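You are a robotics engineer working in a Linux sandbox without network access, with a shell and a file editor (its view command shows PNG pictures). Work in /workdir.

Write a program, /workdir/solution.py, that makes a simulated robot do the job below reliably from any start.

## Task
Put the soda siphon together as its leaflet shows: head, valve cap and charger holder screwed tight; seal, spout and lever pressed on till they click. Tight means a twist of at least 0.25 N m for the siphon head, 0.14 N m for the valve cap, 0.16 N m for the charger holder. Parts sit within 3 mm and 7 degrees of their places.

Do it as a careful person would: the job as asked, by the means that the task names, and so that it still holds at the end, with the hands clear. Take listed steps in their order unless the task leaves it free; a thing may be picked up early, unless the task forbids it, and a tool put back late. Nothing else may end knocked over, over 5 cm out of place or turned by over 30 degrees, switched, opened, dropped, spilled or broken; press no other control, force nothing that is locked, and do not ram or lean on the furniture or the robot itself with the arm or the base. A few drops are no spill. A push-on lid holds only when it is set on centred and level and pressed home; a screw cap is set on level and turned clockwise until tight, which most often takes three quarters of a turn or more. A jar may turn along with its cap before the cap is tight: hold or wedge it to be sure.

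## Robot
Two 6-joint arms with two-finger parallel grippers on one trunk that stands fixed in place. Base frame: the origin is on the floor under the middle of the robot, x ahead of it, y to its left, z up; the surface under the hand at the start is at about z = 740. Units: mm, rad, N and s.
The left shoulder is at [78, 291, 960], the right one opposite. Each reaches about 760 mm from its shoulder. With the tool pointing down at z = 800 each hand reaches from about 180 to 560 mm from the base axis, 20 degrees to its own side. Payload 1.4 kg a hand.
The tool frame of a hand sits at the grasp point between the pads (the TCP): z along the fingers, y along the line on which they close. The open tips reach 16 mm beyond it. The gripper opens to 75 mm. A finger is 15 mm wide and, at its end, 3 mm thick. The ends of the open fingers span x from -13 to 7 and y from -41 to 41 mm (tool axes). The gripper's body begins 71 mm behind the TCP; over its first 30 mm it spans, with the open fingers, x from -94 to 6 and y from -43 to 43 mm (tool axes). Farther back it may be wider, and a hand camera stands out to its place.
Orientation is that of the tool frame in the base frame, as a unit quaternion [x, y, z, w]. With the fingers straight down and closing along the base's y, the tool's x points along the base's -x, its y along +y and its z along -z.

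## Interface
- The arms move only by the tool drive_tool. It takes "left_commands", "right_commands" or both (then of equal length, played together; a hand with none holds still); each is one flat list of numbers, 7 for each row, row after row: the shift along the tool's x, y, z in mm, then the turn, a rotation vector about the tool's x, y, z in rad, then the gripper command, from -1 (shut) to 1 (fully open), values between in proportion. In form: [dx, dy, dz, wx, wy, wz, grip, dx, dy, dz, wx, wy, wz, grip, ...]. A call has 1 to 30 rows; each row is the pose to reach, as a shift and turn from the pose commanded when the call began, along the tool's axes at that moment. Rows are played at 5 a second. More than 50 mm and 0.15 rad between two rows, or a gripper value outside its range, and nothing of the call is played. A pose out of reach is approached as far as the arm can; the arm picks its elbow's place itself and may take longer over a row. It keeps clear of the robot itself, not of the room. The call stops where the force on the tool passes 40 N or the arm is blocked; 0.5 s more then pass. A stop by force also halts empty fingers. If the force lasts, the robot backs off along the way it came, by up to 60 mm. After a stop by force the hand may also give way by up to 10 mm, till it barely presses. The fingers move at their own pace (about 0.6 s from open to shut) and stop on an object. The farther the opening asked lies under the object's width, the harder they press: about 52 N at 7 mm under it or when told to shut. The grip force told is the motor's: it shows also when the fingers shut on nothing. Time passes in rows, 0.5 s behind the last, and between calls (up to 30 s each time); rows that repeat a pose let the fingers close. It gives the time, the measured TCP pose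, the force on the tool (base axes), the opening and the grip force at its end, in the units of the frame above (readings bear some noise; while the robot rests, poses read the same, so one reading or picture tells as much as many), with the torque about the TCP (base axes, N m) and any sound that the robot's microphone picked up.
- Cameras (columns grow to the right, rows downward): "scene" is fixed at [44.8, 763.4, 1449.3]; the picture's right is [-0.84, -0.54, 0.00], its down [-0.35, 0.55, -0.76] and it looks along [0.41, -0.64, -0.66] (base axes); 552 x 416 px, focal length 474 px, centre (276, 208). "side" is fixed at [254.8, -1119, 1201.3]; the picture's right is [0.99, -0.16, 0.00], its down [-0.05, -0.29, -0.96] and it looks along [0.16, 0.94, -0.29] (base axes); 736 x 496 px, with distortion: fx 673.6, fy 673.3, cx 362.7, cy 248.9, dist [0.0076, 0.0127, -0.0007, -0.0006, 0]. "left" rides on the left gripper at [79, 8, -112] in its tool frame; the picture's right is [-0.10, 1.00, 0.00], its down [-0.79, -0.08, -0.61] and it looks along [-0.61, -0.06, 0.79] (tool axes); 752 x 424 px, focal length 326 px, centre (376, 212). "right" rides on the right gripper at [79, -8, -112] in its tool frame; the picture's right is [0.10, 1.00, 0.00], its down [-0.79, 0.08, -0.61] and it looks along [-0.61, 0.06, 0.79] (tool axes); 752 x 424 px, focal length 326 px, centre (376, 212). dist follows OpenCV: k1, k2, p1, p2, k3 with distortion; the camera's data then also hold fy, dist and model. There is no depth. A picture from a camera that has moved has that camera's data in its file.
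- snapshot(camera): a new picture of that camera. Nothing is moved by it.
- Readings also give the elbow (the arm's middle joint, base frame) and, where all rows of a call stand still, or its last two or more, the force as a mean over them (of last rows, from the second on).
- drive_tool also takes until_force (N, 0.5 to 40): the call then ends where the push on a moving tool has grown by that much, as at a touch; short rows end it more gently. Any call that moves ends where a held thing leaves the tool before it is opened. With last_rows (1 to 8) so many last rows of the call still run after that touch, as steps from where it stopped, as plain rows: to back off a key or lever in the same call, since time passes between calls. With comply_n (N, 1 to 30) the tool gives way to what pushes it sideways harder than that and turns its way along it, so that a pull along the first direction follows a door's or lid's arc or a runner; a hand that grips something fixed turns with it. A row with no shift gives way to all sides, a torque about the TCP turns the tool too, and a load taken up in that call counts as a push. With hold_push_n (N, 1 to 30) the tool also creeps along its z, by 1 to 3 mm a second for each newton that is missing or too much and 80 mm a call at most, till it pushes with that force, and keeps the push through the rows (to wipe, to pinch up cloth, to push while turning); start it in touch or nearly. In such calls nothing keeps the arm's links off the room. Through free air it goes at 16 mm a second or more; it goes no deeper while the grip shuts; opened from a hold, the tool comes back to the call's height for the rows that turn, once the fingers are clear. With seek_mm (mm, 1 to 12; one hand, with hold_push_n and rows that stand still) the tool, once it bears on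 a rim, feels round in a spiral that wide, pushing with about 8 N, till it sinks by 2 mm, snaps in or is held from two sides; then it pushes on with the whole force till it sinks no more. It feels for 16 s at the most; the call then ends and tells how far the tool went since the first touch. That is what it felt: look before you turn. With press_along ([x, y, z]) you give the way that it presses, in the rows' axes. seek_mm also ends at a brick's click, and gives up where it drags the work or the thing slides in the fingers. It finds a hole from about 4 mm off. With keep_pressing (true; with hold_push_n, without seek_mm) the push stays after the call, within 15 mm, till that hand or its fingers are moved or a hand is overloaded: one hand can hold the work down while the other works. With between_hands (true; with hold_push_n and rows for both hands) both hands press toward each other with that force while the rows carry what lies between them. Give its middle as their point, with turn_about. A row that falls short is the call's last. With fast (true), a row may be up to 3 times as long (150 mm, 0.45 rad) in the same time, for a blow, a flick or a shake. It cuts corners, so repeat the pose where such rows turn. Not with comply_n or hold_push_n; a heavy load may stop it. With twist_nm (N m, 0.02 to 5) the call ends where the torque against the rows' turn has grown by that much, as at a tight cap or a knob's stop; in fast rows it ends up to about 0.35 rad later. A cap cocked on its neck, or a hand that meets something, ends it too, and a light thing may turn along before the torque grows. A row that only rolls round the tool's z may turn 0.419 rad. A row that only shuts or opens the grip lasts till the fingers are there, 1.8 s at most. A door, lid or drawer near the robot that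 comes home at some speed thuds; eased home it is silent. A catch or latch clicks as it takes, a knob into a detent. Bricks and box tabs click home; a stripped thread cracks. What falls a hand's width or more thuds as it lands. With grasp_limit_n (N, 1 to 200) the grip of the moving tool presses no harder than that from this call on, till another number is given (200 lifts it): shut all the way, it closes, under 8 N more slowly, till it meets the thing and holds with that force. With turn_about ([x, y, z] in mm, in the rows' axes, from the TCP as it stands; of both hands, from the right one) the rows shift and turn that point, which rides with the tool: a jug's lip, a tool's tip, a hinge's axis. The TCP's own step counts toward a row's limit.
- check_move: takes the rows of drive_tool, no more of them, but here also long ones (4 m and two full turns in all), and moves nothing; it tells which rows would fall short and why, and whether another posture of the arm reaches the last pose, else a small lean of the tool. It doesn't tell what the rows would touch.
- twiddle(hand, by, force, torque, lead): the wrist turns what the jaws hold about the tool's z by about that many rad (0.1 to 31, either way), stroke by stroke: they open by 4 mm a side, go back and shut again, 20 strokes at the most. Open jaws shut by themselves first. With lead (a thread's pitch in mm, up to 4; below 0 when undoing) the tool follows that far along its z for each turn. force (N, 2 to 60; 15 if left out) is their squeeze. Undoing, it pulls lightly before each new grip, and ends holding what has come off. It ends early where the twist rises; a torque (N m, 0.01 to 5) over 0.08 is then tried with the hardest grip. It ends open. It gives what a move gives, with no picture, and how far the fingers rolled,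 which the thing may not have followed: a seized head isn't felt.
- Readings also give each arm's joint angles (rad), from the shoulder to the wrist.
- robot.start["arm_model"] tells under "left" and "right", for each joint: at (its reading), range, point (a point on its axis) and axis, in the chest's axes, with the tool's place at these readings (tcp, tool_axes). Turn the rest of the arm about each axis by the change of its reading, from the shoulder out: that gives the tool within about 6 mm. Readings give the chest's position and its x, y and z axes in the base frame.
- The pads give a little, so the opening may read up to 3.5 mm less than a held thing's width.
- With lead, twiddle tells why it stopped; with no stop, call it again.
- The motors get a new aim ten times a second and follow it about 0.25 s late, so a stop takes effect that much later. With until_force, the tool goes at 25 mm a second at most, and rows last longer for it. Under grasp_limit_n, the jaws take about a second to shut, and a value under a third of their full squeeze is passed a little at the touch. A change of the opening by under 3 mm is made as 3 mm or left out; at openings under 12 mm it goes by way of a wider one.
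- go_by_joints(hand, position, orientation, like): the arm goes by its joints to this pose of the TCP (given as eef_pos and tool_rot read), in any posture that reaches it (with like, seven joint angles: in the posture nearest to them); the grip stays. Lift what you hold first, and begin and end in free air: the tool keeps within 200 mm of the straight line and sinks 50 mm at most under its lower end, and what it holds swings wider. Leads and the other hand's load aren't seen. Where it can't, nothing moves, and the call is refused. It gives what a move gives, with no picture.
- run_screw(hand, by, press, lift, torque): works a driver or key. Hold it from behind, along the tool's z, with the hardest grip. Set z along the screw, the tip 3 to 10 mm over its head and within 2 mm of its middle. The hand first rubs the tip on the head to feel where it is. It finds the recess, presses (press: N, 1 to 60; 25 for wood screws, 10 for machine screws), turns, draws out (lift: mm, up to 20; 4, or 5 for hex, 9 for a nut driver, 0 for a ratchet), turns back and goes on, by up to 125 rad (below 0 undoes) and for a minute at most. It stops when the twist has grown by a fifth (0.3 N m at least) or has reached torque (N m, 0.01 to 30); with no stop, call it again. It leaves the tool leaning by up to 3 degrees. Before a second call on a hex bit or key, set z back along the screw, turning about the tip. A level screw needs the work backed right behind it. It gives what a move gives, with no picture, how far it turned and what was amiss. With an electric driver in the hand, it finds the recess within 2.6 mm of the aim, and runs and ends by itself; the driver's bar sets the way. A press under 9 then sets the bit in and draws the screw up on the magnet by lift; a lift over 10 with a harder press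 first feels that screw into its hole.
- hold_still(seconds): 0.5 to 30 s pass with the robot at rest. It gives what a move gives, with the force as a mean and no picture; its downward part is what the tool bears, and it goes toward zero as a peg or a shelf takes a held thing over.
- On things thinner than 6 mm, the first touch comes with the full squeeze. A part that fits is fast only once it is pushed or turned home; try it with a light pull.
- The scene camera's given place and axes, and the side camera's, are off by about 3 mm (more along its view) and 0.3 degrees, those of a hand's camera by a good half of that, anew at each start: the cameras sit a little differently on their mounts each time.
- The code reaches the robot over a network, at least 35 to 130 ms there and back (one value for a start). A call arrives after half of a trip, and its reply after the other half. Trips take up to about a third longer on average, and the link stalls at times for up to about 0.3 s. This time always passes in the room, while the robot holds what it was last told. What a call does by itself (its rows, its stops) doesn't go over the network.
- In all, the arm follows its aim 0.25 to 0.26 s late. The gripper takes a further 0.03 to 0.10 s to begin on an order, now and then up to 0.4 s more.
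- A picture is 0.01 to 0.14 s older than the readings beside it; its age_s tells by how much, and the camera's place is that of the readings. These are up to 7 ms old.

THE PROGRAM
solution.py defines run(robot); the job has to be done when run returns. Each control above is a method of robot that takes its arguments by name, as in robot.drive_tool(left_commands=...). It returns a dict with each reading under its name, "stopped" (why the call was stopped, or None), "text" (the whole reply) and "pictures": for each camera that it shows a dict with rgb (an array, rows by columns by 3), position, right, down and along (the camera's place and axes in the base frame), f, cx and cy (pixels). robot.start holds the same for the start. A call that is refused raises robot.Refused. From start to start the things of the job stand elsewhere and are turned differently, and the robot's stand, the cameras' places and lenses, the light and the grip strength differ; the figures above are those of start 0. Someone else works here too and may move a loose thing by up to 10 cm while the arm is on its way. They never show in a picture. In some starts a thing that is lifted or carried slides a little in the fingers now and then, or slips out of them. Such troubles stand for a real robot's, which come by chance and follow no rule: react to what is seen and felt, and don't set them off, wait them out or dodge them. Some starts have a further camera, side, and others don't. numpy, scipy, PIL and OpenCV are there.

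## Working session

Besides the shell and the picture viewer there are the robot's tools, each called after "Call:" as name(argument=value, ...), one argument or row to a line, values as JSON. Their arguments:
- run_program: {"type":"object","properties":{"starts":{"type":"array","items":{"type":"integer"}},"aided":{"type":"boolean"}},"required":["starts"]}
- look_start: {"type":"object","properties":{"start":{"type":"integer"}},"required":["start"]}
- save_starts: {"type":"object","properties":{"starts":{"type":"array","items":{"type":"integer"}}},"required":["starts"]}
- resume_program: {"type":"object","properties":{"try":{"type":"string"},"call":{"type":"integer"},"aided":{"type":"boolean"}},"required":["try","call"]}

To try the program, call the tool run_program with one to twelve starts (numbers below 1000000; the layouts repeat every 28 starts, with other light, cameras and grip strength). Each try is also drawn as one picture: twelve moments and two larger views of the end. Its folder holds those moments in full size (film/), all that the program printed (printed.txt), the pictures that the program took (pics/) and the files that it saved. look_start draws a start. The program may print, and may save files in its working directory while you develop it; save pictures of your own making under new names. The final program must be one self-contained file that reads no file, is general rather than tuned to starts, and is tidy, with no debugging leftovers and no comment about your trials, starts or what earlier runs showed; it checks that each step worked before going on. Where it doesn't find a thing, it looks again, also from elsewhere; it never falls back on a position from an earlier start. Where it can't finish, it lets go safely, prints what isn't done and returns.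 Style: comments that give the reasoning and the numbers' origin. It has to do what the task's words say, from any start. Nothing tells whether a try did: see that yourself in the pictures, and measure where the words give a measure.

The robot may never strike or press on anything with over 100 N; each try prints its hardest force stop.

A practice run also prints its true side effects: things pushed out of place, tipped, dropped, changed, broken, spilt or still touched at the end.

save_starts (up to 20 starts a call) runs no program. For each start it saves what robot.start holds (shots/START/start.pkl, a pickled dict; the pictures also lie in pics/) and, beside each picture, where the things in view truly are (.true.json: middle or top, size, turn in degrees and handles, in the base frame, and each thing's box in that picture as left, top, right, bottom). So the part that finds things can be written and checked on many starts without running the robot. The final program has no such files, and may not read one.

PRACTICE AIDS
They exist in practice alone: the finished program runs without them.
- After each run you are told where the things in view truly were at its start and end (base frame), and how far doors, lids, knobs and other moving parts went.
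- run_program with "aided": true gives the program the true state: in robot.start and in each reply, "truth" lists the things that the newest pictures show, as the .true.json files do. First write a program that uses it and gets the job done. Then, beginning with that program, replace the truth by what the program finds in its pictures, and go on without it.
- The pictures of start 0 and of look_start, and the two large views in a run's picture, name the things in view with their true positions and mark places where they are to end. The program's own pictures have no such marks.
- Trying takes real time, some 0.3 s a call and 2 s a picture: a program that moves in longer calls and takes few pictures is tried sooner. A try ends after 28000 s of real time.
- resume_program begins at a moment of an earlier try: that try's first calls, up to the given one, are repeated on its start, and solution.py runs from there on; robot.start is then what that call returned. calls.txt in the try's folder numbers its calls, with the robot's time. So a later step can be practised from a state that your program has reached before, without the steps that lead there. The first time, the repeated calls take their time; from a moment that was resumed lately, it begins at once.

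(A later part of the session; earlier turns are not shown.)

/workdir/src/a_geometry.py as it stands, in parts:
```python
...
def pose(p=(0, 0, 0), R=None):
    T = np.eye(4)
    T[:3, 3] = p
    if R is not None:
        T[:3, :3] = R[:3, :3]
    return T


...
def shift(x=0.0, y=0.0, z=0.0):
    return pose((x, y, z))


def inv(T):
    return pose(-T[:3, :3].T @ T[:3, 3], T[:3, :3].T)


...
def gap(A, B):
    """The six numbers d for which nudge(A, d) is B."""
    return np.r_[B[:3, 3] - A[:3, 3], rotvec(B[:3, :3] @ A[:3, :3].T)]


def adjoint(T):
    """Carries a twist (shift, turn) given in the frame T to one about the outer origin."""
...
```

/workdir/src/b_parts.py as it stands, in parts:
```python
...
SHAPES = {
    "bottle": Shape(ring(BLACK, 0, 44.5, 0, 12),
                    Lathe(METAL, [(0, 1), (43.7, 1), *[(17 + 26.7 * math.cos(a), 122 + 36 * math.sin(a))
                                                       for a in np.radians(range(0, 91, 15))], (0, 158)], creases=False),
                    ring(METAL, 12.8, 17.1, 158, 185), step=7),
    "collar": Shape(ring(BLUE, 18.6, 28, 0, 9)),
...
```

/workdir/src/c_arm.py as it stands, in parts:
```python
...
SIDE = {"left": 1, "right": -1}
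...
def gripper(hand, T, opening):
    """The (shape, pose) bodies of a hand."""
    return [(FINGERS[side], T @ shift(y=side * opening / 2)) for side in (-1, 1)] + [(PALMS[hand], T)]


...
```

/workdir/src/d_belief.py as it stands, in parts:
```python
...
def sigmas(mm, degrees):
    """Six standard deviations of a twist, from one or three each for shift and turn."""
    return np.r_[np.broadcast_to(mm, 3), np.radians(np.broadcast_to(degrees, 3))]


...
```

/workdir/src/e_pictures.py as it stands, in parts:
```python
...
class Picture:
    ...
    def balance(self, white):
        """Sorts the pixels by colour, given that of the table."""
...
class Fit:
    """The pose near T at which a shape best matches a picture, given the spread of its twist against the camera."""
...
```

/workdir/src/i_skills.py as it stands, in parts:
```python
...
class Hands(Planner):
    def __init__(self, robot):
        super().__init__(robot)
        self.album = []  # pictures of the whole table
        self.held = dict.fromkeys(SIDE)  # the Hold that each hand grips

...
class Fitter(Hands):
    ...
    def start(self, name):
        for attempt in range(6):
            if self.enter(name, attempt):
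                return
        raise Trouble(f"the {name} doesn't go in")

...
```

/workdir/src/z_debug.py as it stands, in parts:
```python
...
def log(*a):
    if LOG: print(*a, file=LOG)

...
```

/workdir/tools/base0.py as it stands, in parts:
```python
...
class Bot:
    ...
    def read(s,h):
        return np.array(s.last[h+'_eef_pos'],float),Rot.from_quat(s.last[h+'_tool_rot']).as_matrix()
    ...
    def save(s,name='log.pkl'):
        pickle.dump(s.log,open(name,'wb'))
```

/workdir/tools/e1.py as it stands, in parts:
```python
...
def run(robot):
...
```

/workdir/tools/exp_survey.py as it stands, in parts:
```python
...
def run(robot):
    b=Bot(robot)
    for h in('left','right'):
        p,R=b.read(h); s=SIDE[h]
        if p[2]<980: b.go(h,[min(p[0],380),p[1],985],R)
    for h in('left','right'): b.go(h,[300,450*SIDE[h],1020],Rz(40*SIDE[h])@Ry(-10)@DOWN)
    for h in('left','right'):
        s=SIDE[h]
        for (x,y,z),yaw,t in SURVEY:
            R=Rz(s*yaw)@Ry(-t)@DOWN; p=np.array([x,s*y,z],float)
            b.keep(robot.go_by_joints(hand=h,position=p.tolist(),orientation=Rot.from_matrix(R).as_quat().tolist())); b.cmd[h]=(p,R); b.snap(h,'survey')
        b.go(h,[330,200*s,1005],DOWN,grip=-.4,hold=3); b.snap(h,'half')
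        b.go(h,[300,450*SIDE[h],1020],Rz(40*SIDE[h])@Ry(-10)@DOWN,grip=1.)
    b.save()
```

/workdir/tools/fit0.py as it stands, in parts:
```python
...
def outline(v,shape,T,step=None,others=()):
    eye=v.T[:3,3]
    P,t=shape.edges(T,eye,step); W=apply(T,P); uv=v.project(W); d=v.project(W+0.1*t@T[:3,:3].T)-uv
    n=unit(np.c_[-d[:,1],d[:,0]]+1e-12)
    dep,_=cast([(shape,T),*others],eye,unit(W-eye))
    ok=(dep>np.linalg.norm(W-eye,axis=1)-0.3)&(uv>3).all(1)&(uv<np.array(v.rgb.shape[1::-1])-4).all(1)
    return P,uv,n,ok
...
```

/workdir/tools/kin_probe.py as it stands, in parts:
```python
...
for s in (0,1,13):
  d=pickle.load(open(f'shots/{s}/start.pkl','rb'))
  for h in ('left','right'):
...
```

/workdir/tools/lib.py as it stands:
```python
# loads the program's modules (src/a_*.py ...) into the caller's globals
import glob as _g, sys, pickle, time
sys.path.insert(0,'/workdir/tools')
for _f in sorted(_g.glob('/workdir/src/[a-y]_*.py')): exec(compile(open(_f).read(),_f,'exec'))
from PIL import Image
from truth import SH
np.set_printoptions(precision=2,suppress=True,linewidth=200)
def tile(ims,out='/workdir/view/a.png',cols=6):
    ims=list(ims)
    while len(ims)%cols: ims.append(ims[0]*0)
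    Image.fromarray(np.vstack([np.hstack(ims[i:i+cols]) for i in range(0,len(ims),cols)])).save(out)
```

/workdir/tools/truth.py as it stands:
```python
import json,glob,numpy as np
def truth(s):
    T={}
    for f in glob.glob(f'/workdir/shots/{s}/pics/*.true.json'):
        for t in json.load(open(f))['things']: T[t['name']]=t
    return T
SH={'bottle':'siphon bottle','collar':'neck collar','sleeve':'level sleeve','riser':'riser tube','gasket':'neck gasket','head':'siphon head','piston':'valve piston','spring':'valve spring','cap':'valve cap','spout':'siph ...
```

```bash
cd /workdir && export OPENBLAS_NUM_THREADS=1 && cat > tools/lg.sh <<'E'
#!/bin/bash
# lg.sh RUN from to : compact log
awk -v a=$2 -v b=$3 '{if (match($0,/^  #[0-9]+/)) n=substr($0,4,RLENGTH-3)+0; if (n>=a && n<=b) print}' /workdir/runs/$1*/log.txt | sed -E 's/ +/ /g; s/\[ /[/g; s/ drive//; s/ sd \[.*//; s/(seen)( (block|leaflet))*/\1/' | cut -c1-${4:-170}
E
chmod +x tools/lg.sh; tools/lg.sh 017_start2806 30 125 | grep -E "look|ENTER|CHECK"; tools/lg.sh 017_start2805 205 213; tools/lg.sh 017_start2802 30 85 | grep -E "look|ENTER|CHECK"
```

```text
 #32 look l seen bottle 
 #34 look l seen bottle 
 #39 look l seen bottle 
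 #44 look l seen bottle 
 #49 look l seen 
CHECKPOINT collar 49
 #52 look l seen collar gasket block riser piston sleeve charger 
 #54 look l seen collar riser bottle piston sleeve charger | MISSED gasket
 #58 look l seen collar gasket block riser bottle sleeve charger | collar rel [41.27 446.87 -134.3 -0.22 0.05]
CHECKPOINT collar_gate 62
 #64 look l seen head collar holder charger spout | collar rel [-3.52 -1.77 34.71 6.26 3.29]
 #65 look r seen head collar block holder lever sleeve spout | collar rel [-3.22 -1.23 32.85 6.04 3.09]
 #67 look l seen head collar holder charger spout | collar rel [1.97 1.28 33.58 6.23 4.14]
 #68 look r seen head collar block holder lever sleeve spout | MISSED bottle | collar rel [1.87 1.58 33.41 6.28 3.96]
ENTER collar False [0.86 -0.38 27.41 -0.15 0.9 ]
 #77 look l seen head charger spout | MISSED collar | collar rel [-1.4 -1.25 32.17 -5.57 -3.98]
 #78 look r seen head block holder lever sleeve spout | collar rel [-1.48 -1.13 32.04 -5.61 -3.99]
 #80 look l seen head charger spout | MISSED collar | collar rel [-2.24 0.5 29.68 -5.58 -4.38]
 #81 look r seen head block holder lever sleeve spout | collar rel [-2.31 0.55 29.56 -5.6 -4.38]
ENTER collar False [0.45 -0.22 28.02 -0.67 -0.04]
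 #90 look l seen head collar holder charger spout | collar rel [1.14 -0.07 32.22 9.9 -2.12]
 #91 look r seen head collar block holder lever sleeve spout | collar rel [0.96 0.22 31.7 9.83 -2.44]
 #93 look l seen head collar holder spout | collar rel [1.74 0.39 32.54 6.48 3.31]
 #94 look r seen head collar block holder lever sleeve spout | collar rel [1.54 0.78 32.01 6.46 3.24]
ENTER collar False [1.59 -0.34 27.56 0.27 0.5 ]
 #101 look l seen head collar holder charger spout | collar rel [3.03 3.14 30.83 6.62 0.65]
 #102 look r seen head collar block holder lever sleeve spout | collar rel [2.83 3.54 30.91 6.68 0.46]
 #104 look l seen head collar holder spout | collar rel [2.96 2.6 32.34 6.22 3.5 ]
 #105 look r seen head collar block holder lever sleeve spout | collar rel [2.87 2.86 32.53 6.3 3.33]
ENTER collar False [2.25 -3.91 27.16 0.07 0.79]
 #112 look l seen head collar holder spout | collar rel [-4.31 0.77 29.14 -3.36 -6.46]
 #113 look r seen head collar block holder lever sleeve spout | collar rel [-4.4 0.83 29.05 -3.37 -6.6 ]
 #115 look l seen head collar holder spout | collar rel [-2.67 0.57 32.82 -6.07 -4.2 ]
 #116 look r seen head collar block holder lever sleeve spout | collar rel [-2.84 0.79 33.11 -6.02 -4.32]
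ENTER collar False [4.67 -4.61 26.36 -1.89 0.54]
 #122 look l seen head holder | MISSED collar | collar rel [5.07 -5.22 27.22 -2.05 0.84]
 #123 look r seen head collar block holder bottle lever sleeve spout | collar rel [4.83 -17.61 27.7 1.99 -5.79]
 #205 391.3 l n3 [0. 0. 0. 0. 0. 0. 0.07] -> [388.7, 73.7, 945.9] F [0.0, 0.7, 1.0] M [0.02, 0.01, -0.03] w 39.8 0.1 
 #206 392.6 l n4 [-1.16 -0.37 -34.95 0. 0. -0. 0.07] -> [388.3, 72.9, 979.3] F [-1.4, 1.6, -1.2] M [-0.01, -0.04, -0.04] w 39.8 0.1 
 #207 look l seen collar gasket block bottle charger 
 #208 look r seen head collar gasket sleeve 
CHECKPOINT head 208
 #209 398.5 l n17 [-346.44 131.99 -44.35 0.07 -0.2 0.88 0.07] -> [299.6, 432.0, 1031.0] F [1.6, 0.5, 1.9] M [0.02, 0.05, -0.01] w 39.8 0.0 
 #210 404.1 r n23 [-356.81 -300.27 162.3 1.02 0.28 -0.53 1. ] -> [574.1, -263.3, 901.2] F [-4.7, -1.4, -0.6] M [-0.02, -0.05, -0.03] w 75.0 0.1 
 #211 405.5 r n4 [0.52 0.25 69.6 0.01 0.01 -0.01 1. ] -> [604.2, -277.9, 839.9] F [-2.7, 0.2, 1.2] M [-0.02, 0.03, -0.06] w 75.0 0.1 
 #212 406.5 r n2 [-2.75 1.11 -0.43 -0. -0.01 0. 1. ] -> [607.4, -277.3, 841.7] F [-6.4, 1.3, -0.2] M [0.02, 0.02, -0.06] w 75.0 0.0 
 #213 look r seen piston spring | MISSED head
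Traceback (most recent call last):
 File "solution.py", line 1802, in run
 try: f(robot)
 ~^^^^^^^
 File "solution.py", line 1815, in run
 h=self.fetch(name); self.carry(name); checkpoint(self,name+'_gate')
 File "solution.py", line 1640, in fetch
 self.pick(name, grasp)
 ~~~~~~~~~^^^^^^^^^^^^^
 File "solution.py", line 1557, in pick
 raise Trouble(f"the {name} isn't where it was")
<run_path>.Trouble: the head isn't where it was

 #32 look l seen head collar gasket block riser holder bottle cap lever piston sleeve charger spout 
 #34 look l seen collar gasket block riser holder bottle seal cap lever sleeve spout 
 #40 look l seen riser holder bottle seal cap lever sleeve charger spout 
 #43 look l seen head collar gasket block riser bottle cap lever piston charger spring 
 #48 look l seen head collar gasket block riser holder bottle seal cap lever piston charger spring 
CHECKPOINT collar 48
 #53 look l seen collar gasket riser holder seal charger spout 
 #55 look l seen collar gasket riser holder seal spout 
 #65 look l seen collar gasket riser holder seal spout | collar rel [205.9 12.71 -137.17 0.7 -0.24]
CHECKPOINT collar_gate 69
 #71 look l seen head collar gasket block riser holder bottle seal cap lever piston charger spring | collar rel [2.31 -3.61 39.3 -1.56 -6.54]
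 #72 look r seen collar gasket block riser holder bottle seal lever piston charger spout | collar rel [3.07 -3.74 38.57 -1.84 -6.67]
 #74 look l seen head collar gasket block riser holder bottle seal cap lever piston charger spring | collar rel [-1.18 -0.54 32.36 -0.88 -7.46]
 #75 look r seen collar gasket block riser holder bottle seal lever piston charger spout | collar rel [-0.69 -0.68 31.95 -0.96 -7.51]
ENTER collar False [1.29 -0.68 26.29 -0.58 -0.22]
 #82 look l seen head collar gasket block riser holder bottle cap lever piston charger spring | collar rel [0.31 0.9 31.6 2.42 6.26]
 #83 look r seen collar gasket block riser holder bottle seal lever piston charger spout | collar rel [0.62 0.76 31.24 2.32 6.19]
 #85 look l seen head collar gasket block riser holder bottle cap lever piston charger spring | collar rel [-0.64 3.26 33.35 1.58 6.89]
```

```bash
cd /workdir && export OPENBLAS_NUM_THREADS=1 && cat > tools/ovs.py <<'E'
# ovs.py "RUN n.. opts" "RUN n.. opts" ... : several ov.py calls, tiled as 500px squares (needs -c)
import subprocess,sys,numpy as np,cv2
from PIL import Image
ims=[]
for a in sys.argv[1:]:
    subprocess.run(['python','/workdir/tools/ov.py']+a.split()); im=np.array(Image.open('/workdir/view/a.png'))
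    ims+=[t for t in (im[i:i+500,j:j+500] for i in range(0,im.shape[0],500) for j in range(0,im.shape[1],500)) if t.any()]
c=min(len(ims),4); ims=[cv2.resize(t,(380,380),interpolation=cv2.INTER_AREA) for t in ims]
while len(ims)%c: ims.append(ims[0]*0)
Image.fromarray(np.vstack([np.hstack(ims[i:i+c]) for i in range(0,len(ims),c)])).save('/workdir/view/a.png')
E
python tools/ovs.py "017_start2806 44 49 64 65 -c bottle:150" "017_start2805 213 -c head:180" "017_start2802 48 74 75 -c bottle:130"; tools/lg.sh 017_start2806 40 49; tools/lg.sh 017_start2802 41 48;  tools/lg.sh 017_start2802 69 82 | grep -v look
```

```text
 #40 114.8 l n4 [-43.14 2.37 -41.63 0. 0. 0. -1. ] -> [658.5, 221.5, 979.5] F [0.4, 0.3, -7.6] M [-0.02, -0.03, 0.03] w 34.7 53.7 
 #41 118.5 l n15 [73.31 -199.66 -128.12 0.74 0.06 0.77 -1. ] -> [512.6, 28.8, 1005.9] F [-1.5, 1.5, -9.2] M [-0.07, -0.11, 0.05] w 34.7 53.2 
 #42 121.9 l n14 [-38.98 -191.76 -34.37 0.58 -0.19 0.55 -1. ] -> [349.8, -63.6, 1041.0] F [4.7, -2.0, -3.4] M [0.06, 0.0, 0.05] w 34.7 53.4 
 #43 123.8 l n6 [31. -5.88 112.81 0.02 -0.04 -0.02 -1. ] -> [328.2, -125.7, 947.2] F [0.1, 0.3, -3.9] M [0.04, 0.0, -0.01] w 34.7 53.8 
 #44 look l seen bottle 
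 #45 126.5 l n8 [26.27 0.37 15.75 0. 0.02 -0. -1. ] -> [330.8, -123.3, 917.2] F [0.1, -1.0, -0.9] M [0.32, -0.09, 0.06] w 34.7 53.9 
 #46 128.2 l n5 [3.68 -0.08 3.28 0. 0. 0. -1. ] -> [330.1, -124.3, 916.4] F [-0.4, 0.9, 3.8] M [0.41, -0.07, 0.11] w 34.7 53.6 
 #47 129.6 l n3 [0. 0. 0. 0. 0. 0. 0.29] -> [332.8, -131.2, 919.9] F [0.3, -1.2, 1.6] M [0.09, 0.05, 0.06] w 48.7 0.1 
 #48 131.2 l n5 [0.58 0.84 -45.21 0. 0. 0. 0.29] -> [345.6, -100.3, 947.2] F [2.6, -1.7, -0.4] M [0.02, 0.0, 0.06] w 48.7 0.1 
 #49 look l seen 
CHECKPOINT collar 49
 #41 113.0 l n4 [-11.99 -1.47 -58.77 0. 0. 0. -1. ] -> [378.3, 209.0, 1003.8] F [-3.0, 1.4, -9.1] M [-0.04, -0.07, -0.01] w 35.5 56.8 
 #42 115.4 l n9 [-1.86 -173.77 66.04 0.01 0. 0.01 -1. ] -> [332.0, 40.2, 943.7] F [-2.1, 1.7, -6.1] M [-0.07, 0.02, -0.02] w 35.5 56.9 
 #43 look l seen head collar gasket block riser bottle cap lever piston charger spring 
 #44 118.0 l n6 [1.21 5.89 21.94 -0. -0.01 -0.01 -1. ] -> [336.3, 44.7, 922.8] F [0.5, -0.3, -4.1] M [-0.02, 0.02, 0.0] w 35.5 57.2 
 #45 119.6 l n5 [1.16 0.19 5.72 0. 0. 0. -1. ] -> [337.5, 44.3, 919.7] F [5.5, -2.8, 6.3] M [-0.02, 0.33, 0.01] w 35.5 57.2 
 #46 121.1 l n3 [0. 0. 0. 0. 0. 0. 0.29] -> [337.0, 43.9, 918.8] F [0.4, -1.0, 1.6] M [-0.04, 0.05, -0.04] w 48.6 0.0 
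 #47 122.7 l n5 [-1.14 -1.72 -44.85 0. -0. -0. 0.29] -> [331.0, 43.7, 959.2] F [0.8, 0.1, -1.9] M [-0.06, -0.02, -0.08] w 48.6 0.1 
 #48 look l seen head collar gasket block riser holder bottle seal cap lever piston charger spring 
CHECKPOINT collar 48
 #69 157.4 r n19 [156.97 371.39 80.62 -0.74 0.45 -0.43 1. ] -> [373.2, -43.2, 913.7] F [-2.7, -0.8, 0.4] M [-0.07, -0.04, 0.02] w 75.0 0.0 
CHECKPOINT collar_gate 69
 #70 160.7 l n13 [0.24 -5.3 5.98 -0.11 -0.01 0.04 -1. ] -> [336.7, 39.0, 953.5] F [-2.8, 3.3, -0.9] M [-0.04, -0.01, -0.02] w 54.9 28.4 
 #73 163.6 l n4 [5.08 0.33 3.39 0. 0.01 0. -1. ] -> [332.9, 42.0, 947.3] F [2.6, -2.8, 0.5] M [0.05, 0.0, 0.0] w 54.9 27.7 
 #76 166.1 l n2 [-0.19 -1.24 0.6 0. 0. 0. -1. ] -> [333.2, 41.7, 947.2] F [-1.9, 2.0, -0.6] M [0.03, 0.02, -0.01] w 54.9 27.9 
 #77 167.2 l n2 [0.02 -0.94 0.42 0. 0. 0. -1. ] -> [333.0, 40.5, 947.6] F [-2.4, 2.9, -2.1] M [0.04, 0.03, -0.03] w 54.9 28.0 
 #78 168.2 l n2 [0.11 -0.17 0.59 0. 0. 0. -1. ] -> [332.8, 40.4, 947.1] F [0.8, 0.3, 0.4] M [0.04, -0.01, -0.06] w 54.9 28.2 
 #79 169.2 l n2 [-0.05 -0.06 0.36 0. 0. 0. -1. ] -> [333.4, 40.5, 946.4] F [0.5, 0.5, 1.2] M [0.02, 0.03, -0.03] w 54.9 27.0 
 #80 173.9 l n20 [2.78 4.06 8.38 0.11 -0. -0.04 -1. ] -> [335.5, 44.1, 942.9] F [-0.6, -1.3, 13.0] M [0.2, 0.07, 0.06] w 54.9 27.8 
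ENTER collar False [1.29 -0.68 26.29 -0.58 -0.22]
 #81 177.1 l n13 [-3.84 4.97 -11.71 0.12 0.01 -0.04 -1. ] -> [336.0, 48.8, 948.8] F [2.3, -1.6, 0.5] M [0.01, -0.03, 0.02] w 54.9 27.6 
```

View /workdir/view/a.png

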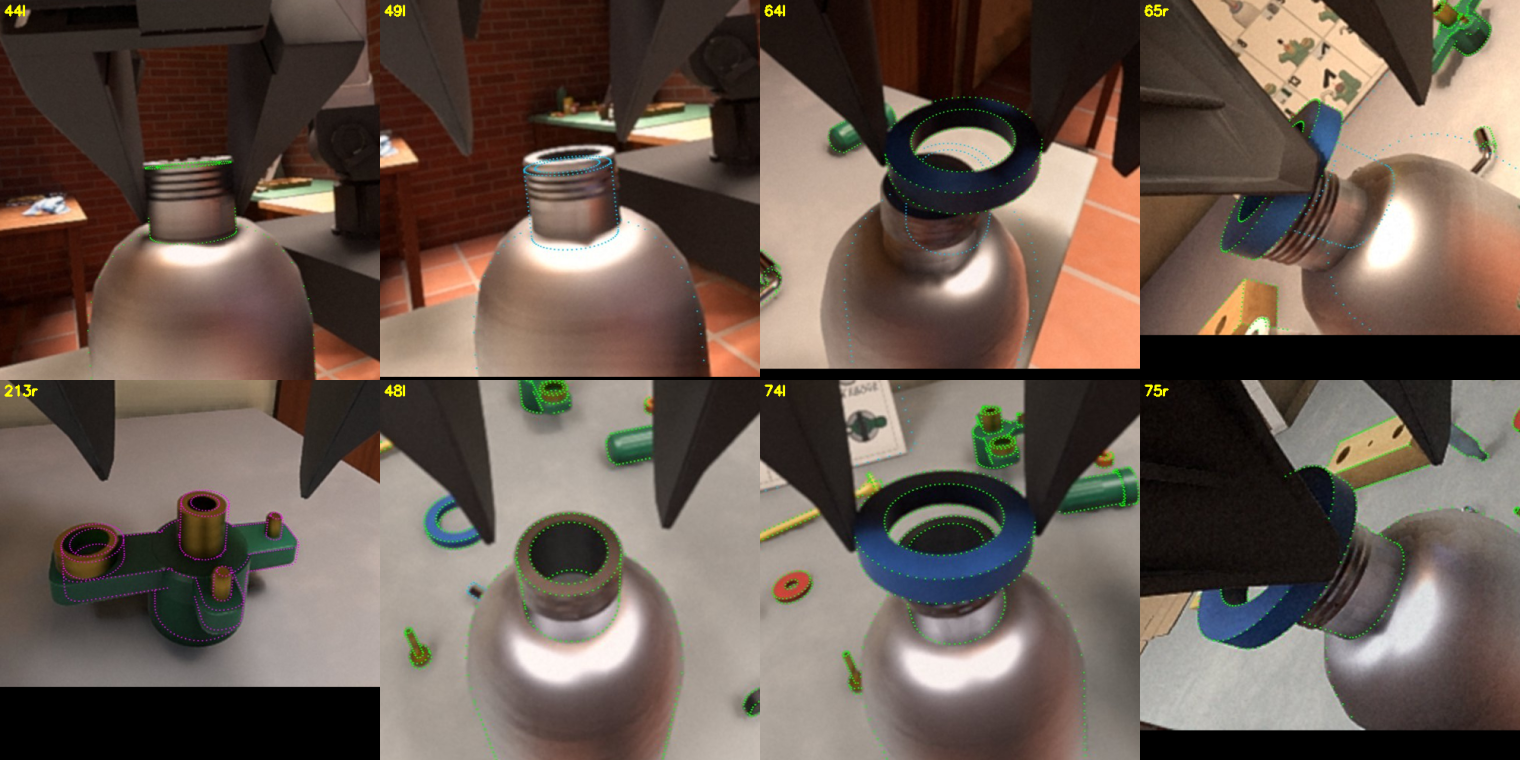

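```bash
cd /workdir && export OPENBLAS_NUM_THREADS=1 && cat > tools/refit1.py <<'E'
# refit1.py RUN n part [widen] : repeats one Fit offline, narrow and widened
exec(open('/workdir/tools/lib.py').read())
import glob
def load(run,n):
    run=glob.glob(f'/workdir/runs/{run}*')[0]; hand,T,P,G,seen,T0,before,white=pickle.load(open(f'{run}/o{n:04d}.pkl','rb'))
    pic=Picture(dict(rgb=np.array(Image.open(f'{run}/r{n:04d}.png').convert('RGB')),f=326.2,cx=376,cy=212),T0); pic.balance(white); return pic,before,G
if __name__=='__main__':
  for a in sys.argv[1:]:
    run,n,name=a.split(); pic,before,G=load(run,int(n)); T,S=before[name]; others=[(SHAPES[m],b[0]) for m,b in before.items() if m!=name]+[b for h in G for b in gripper(h,*G[h])]
    mid=shift(z=175) if name=='bottle' else pose(SHAPES[name].middle); A=adjoint(inv(T@mid)@T); print(a,'sd',np.sqrt(np.diag(A@S@A.T))*(1,1,1,57,57,57))
    for k in (0,2,5):
        B=np.linalg.inv(A); f=Fit(pic,SHAPES[name],T,S+B@np.diag(sigmas(k,k/5)**2)@B.T,others)
        print('  ',k,'edges %.2f col %.2f shown %.2f n %d chi %.1f'%(f.edges,f.colour,f.outline.shown,len(f.outline),f.off@f.off),gap(T@mid,f.T@mid)*(1,1,1,57,57,57))
E
python tools/refit1.py "017_start2805 213 head" "017_start2806 32 bottle" "017_start2806 44 bottle" "017_start2806 49 bottle" "017_start2806 54 bottle" "017_start2806 58 bottle" "017_start2806 64 bottle" "017_start2806 65 bottle"; for r in 2805 2813 2802; do grep -o "MISSED[a-z ]*" runs/017_start$r/log.txt | tr ' ' '\n' | grep -v -E "MISSED|^$" | sort | uniq -c | tr '\n' ' '; grep -c look runs/017_start$r/log.txt; done
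```

```text
017_start2805 213 head sd [5.09 5.08 1.05 0.18 0.15 4.98]
   0 edges 0.47 col 0.64 shown 1.00 n 643 chi 1.3 [ 1.71  1.55  1.03 -0.03 -0.1   0.12]
   2 edges 0.65 col 0.71 shown 1.00 n 646 chi 4.0 [-1.03  3.37  3.76  0.36  0.04  0.41]
   5 edges 0.65 col 0.72 shown 1.00 n 645 chi 1.2 [-1.23  3.41  3.94  0.51  0.23  0.55]
017_start2806 32 bottle sd [5.25 5.1  1.91 0.16 0.33 6.19]
   0 edges 0.53 col 0.00 shown 0.58 n 208 chi 4.4 [ 0.37 -4.79  3.47 -0.12 -0.32 -0.13]
   2 edges 0.62 col 0.00 shown 0.59 n 210 chi 8.5 [ 1.24 -4.82  6.69 -0.42 -0.89 -0.14]
   5 edges 0.64 col 0.00 shown 0.59 n 211 chi 3.7 [ 0.56 -4.8   6.89 -0.48 -1.31 -0.07]
017_start2806 44 bottle sd [1.11 0.16 1.   0.37 2.   3.85]
   0 edges 0.59 col 0.00 shown 0.53 n 198 chi 10.6 [-0.27 -0.82  3.06 -1.13  0.35  0.75]
   2 edges 0.60 col 0.00 shown 0.53 n 199 chi 2.5 [-0.29 -0.92  3.07 -1.13  0.37  0.26]
   5 edges 0.56 col 0.00 shown 0.51 n 191 chi 2.0 [-1.03 -2.77  4.49 -1.6   0.95  0.13]
017_start2806 49 bottle sd [4.73 5.16 1.37 0.32 0.37 4.  ]
   0 edges 0.41 col 0.00 shown 0.58 n 206 chi 7.5 [-1.66 -0.42  3.51 -0.36  0.22  0.08]
   2 edges 0.68 col 0.00 shown 0.58 n 206 chi 4.8 [ 0.19  3.22  4.77 -0.55  0.27  0.18]
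   5 edges 0.68 col 0.00 shown 0.58 n 208 chi 1.5 [ 0.25  3.4   4.82 -0.62  0.29  0.2 ]
017_start2806 54 bottle sd [4.45 4.81 0.76 0.13 0.1  3.99]
   0 edges 0.74 col 0.13 shown 0.25 n 44 chi 15.1 [-12.01  -9.43   1.54  -0.14   0.04  -0.22]
   2 edges 0.77 col 0.21 shown 0.25 n 45 chi 8.6 [-11.93  -3.43   3.13  -0.42  -0.09  -0.23]
   5 edges 0.73 col 0.21 shown 0.25 n 45 chi 6.9 [-11.43  -0.41   3.73  -1.91   0.11  -0.17]
017_start2806 58 bottle sd [1.97 1.06 0.84 0.11 0.11 3.99]
   0 edges 0.65 col 0.18 shown 0.27 n 48 chi 4.2 [ 1.26 -0.58  1.11 -0.11  0.04 -0.17]
   2 edges 0.65 col 0.24 shown 0.26 n 46 chi 3.3 [ 1.86 -0.02  3.46  0.02  0.02  0.04]
   5 edges 0.77 col 0.29 shown 0.26 n 46 chi 1.9 [ 1.7   1.36  4.93  0.88 -0.07  0.04]
017_start2806 64 bottle sd [2.49 2.07 1.7  0.23 0.32 3.63]
   0 edges 0.12 col 0.00 shown 0.38 n 111 chi 8.2 [ 2.08 -4.71  2.55 -0.37 -0.15  0.1 ]
   2 edges 0.31 col 0.00 shown 0.42 n 123 chi 10.3 [ 0.7  -0.06  8.27 -0.27 -0.02 -0.13]
   5 edges 0.53 col 0.00 shown 0.38 n 114 chi 10.2 [11.08  7.14 -5.2   2.11  0.2  -0.18]
017_start2806 65 bottle sd [2.4  2.82 2.63 0.52 0.42 3.63]
   0 edges 0.38 col -0.06 shown 0.47 n 138 chi 17.6 [-0.52 10.17  1.47  0.69 -0.23  2.09]
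   2 edges 0.41 col -0.06 shown 0.48 n 140 chi 11.8 [-0.93 10.62  1.36  0.55 -0.4   0.64]
   5 edges 0.60 col -0.06 shown 0.42 n 125 chi 7.4 [ 0.26 13.13  3.76 -0.7   0.58  2.49]
      4 charger       1 head       1 holder       2 lever       3 piston       1 spring 50
      1 cap       1 collar       1 gasket       8 spring 43
      4 head       4 spring 65
```

```bash
cd /workdir && export OPENBLAS_NUM_THREADS=1 && python - <<'E'
exec(open('/workdir/tools/lib.py').read())
import glob,json
E=[];S=[]
for f in ['017_start2805/cp_head','017_start2813/cp_gasket','017_start2802/cp_head_gate']:
    n,d=pickle.load(open(f'runs/{f}.pkl','rb'))
    for h in SIDE: E.append(d['errors'][h]); S.append(np.sqrt(np.diag(d['P'])[d['index'][h+' arm']]))
E=np.array(E); S=np.array(S)
for i,k in enumerate(['off','base','sin','cos','sin2','sag','tool']):
    s=slice(6*i,6*i+6); print(k,'mean',E[:,s].mean(0).round(1),'rms',np.sqrt((E[:,s]**2).mean(0)).round(1),'post',S[:,s].mean(0).round(1))
print(E[:,30:36].round(1))
ims=[]
for s in range(28):
    d=pickle.load(open(f'shots/{s}/start.pkl','rb'))['pictures']['scene']; T=pose(d['position'],np.c_[d['right'],d['down'],d['along']])
    x,y=np.mgrid[800:100:-4,500:-500:-4]; q=(np.dstack([x,y,0*x+740])-T[:3,3])@T[:3,:3]; uv=q[...,:2]/q[...,2:]*d['f']+(d['cx'],d['cy'])
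    im=cv2.remap(d['rgb'],uv[...,0].astype(np.float32),uv[...,1].astype(np.float32),cv2.INTER_LINEAR); cv2.circle(im,(125,120),11,(255,0,255),1); cv2.putText(im,str(s),(3,14),0,.5,(255,255,0),1); ims.append(im)
tile(ims,cols=7)
E
```

```text
off mean [ 0.7  0.5 -0.1 -0.1  0.4 -0.5] rms [1.  0.8 0.4 0.7 0.8 0.9] post [0.4 0.5 0.3 0.1 0.  0.1]
base mean [-0.5 -0.2 -0.   0.1 -1.3  0.1] rms [1.  0.5 0.3 0.6 1.4 0.3] post [0.2 0.6 0.5 0.5 0.2 1. ]
sin mean [-0.6  0.4  0.2  0.7 -0.4  0.2] rms [0.8 0.6 0.3 0.8 0.4 0.3] post [0.5 0.5 0.4 0.5 0.6 0.1]
cos mean [ 0.1 -0.1  0.1 -0.1  0.1  0. ] rms [0.7 0.6 0.9 0.3 0.7 0.2] post [0.6 0.7 0.6 0.6 0.7 0.2]
sin2 mean [-0.7 -0.   0.   0.2 -0.3  0.3] rms [0.9 0.6 0.3 0.4 0.5 0.6] post [0.9 0.9 0.9 0.9 0.9 0.6]
sag mean [0.  0.5 0.3 1.5 0.9 0.5] rms [0.  0.8 0.6 1.5 1.  0.7] post [1.  0.6 0.6 0.4 0.4 0.9]
tool mean [ 0.4  0.1 -0.4 -0.2 -0.3 -0. ] rms [0.5 0.2 0.8 0.8 0.7 0.1] post [0.3 0.3 0.5 0.7 0.7 1. ]
[[ 0.   0.3  0.2  2.   1.1  0.3]
 [ 0.   0.3 -0.2  1.7 -0.   1. ]
 [ 0.  -0.5  1.2  1.5  1.5 -0.4]
 [ 0.   0.8  0.2  1.   1.   0.7]
 [ 0.   1.3  0.   1.5  1.2  0.7]
 [ 0.   0.9  0.6  1.4  0.4  0.7]]
```

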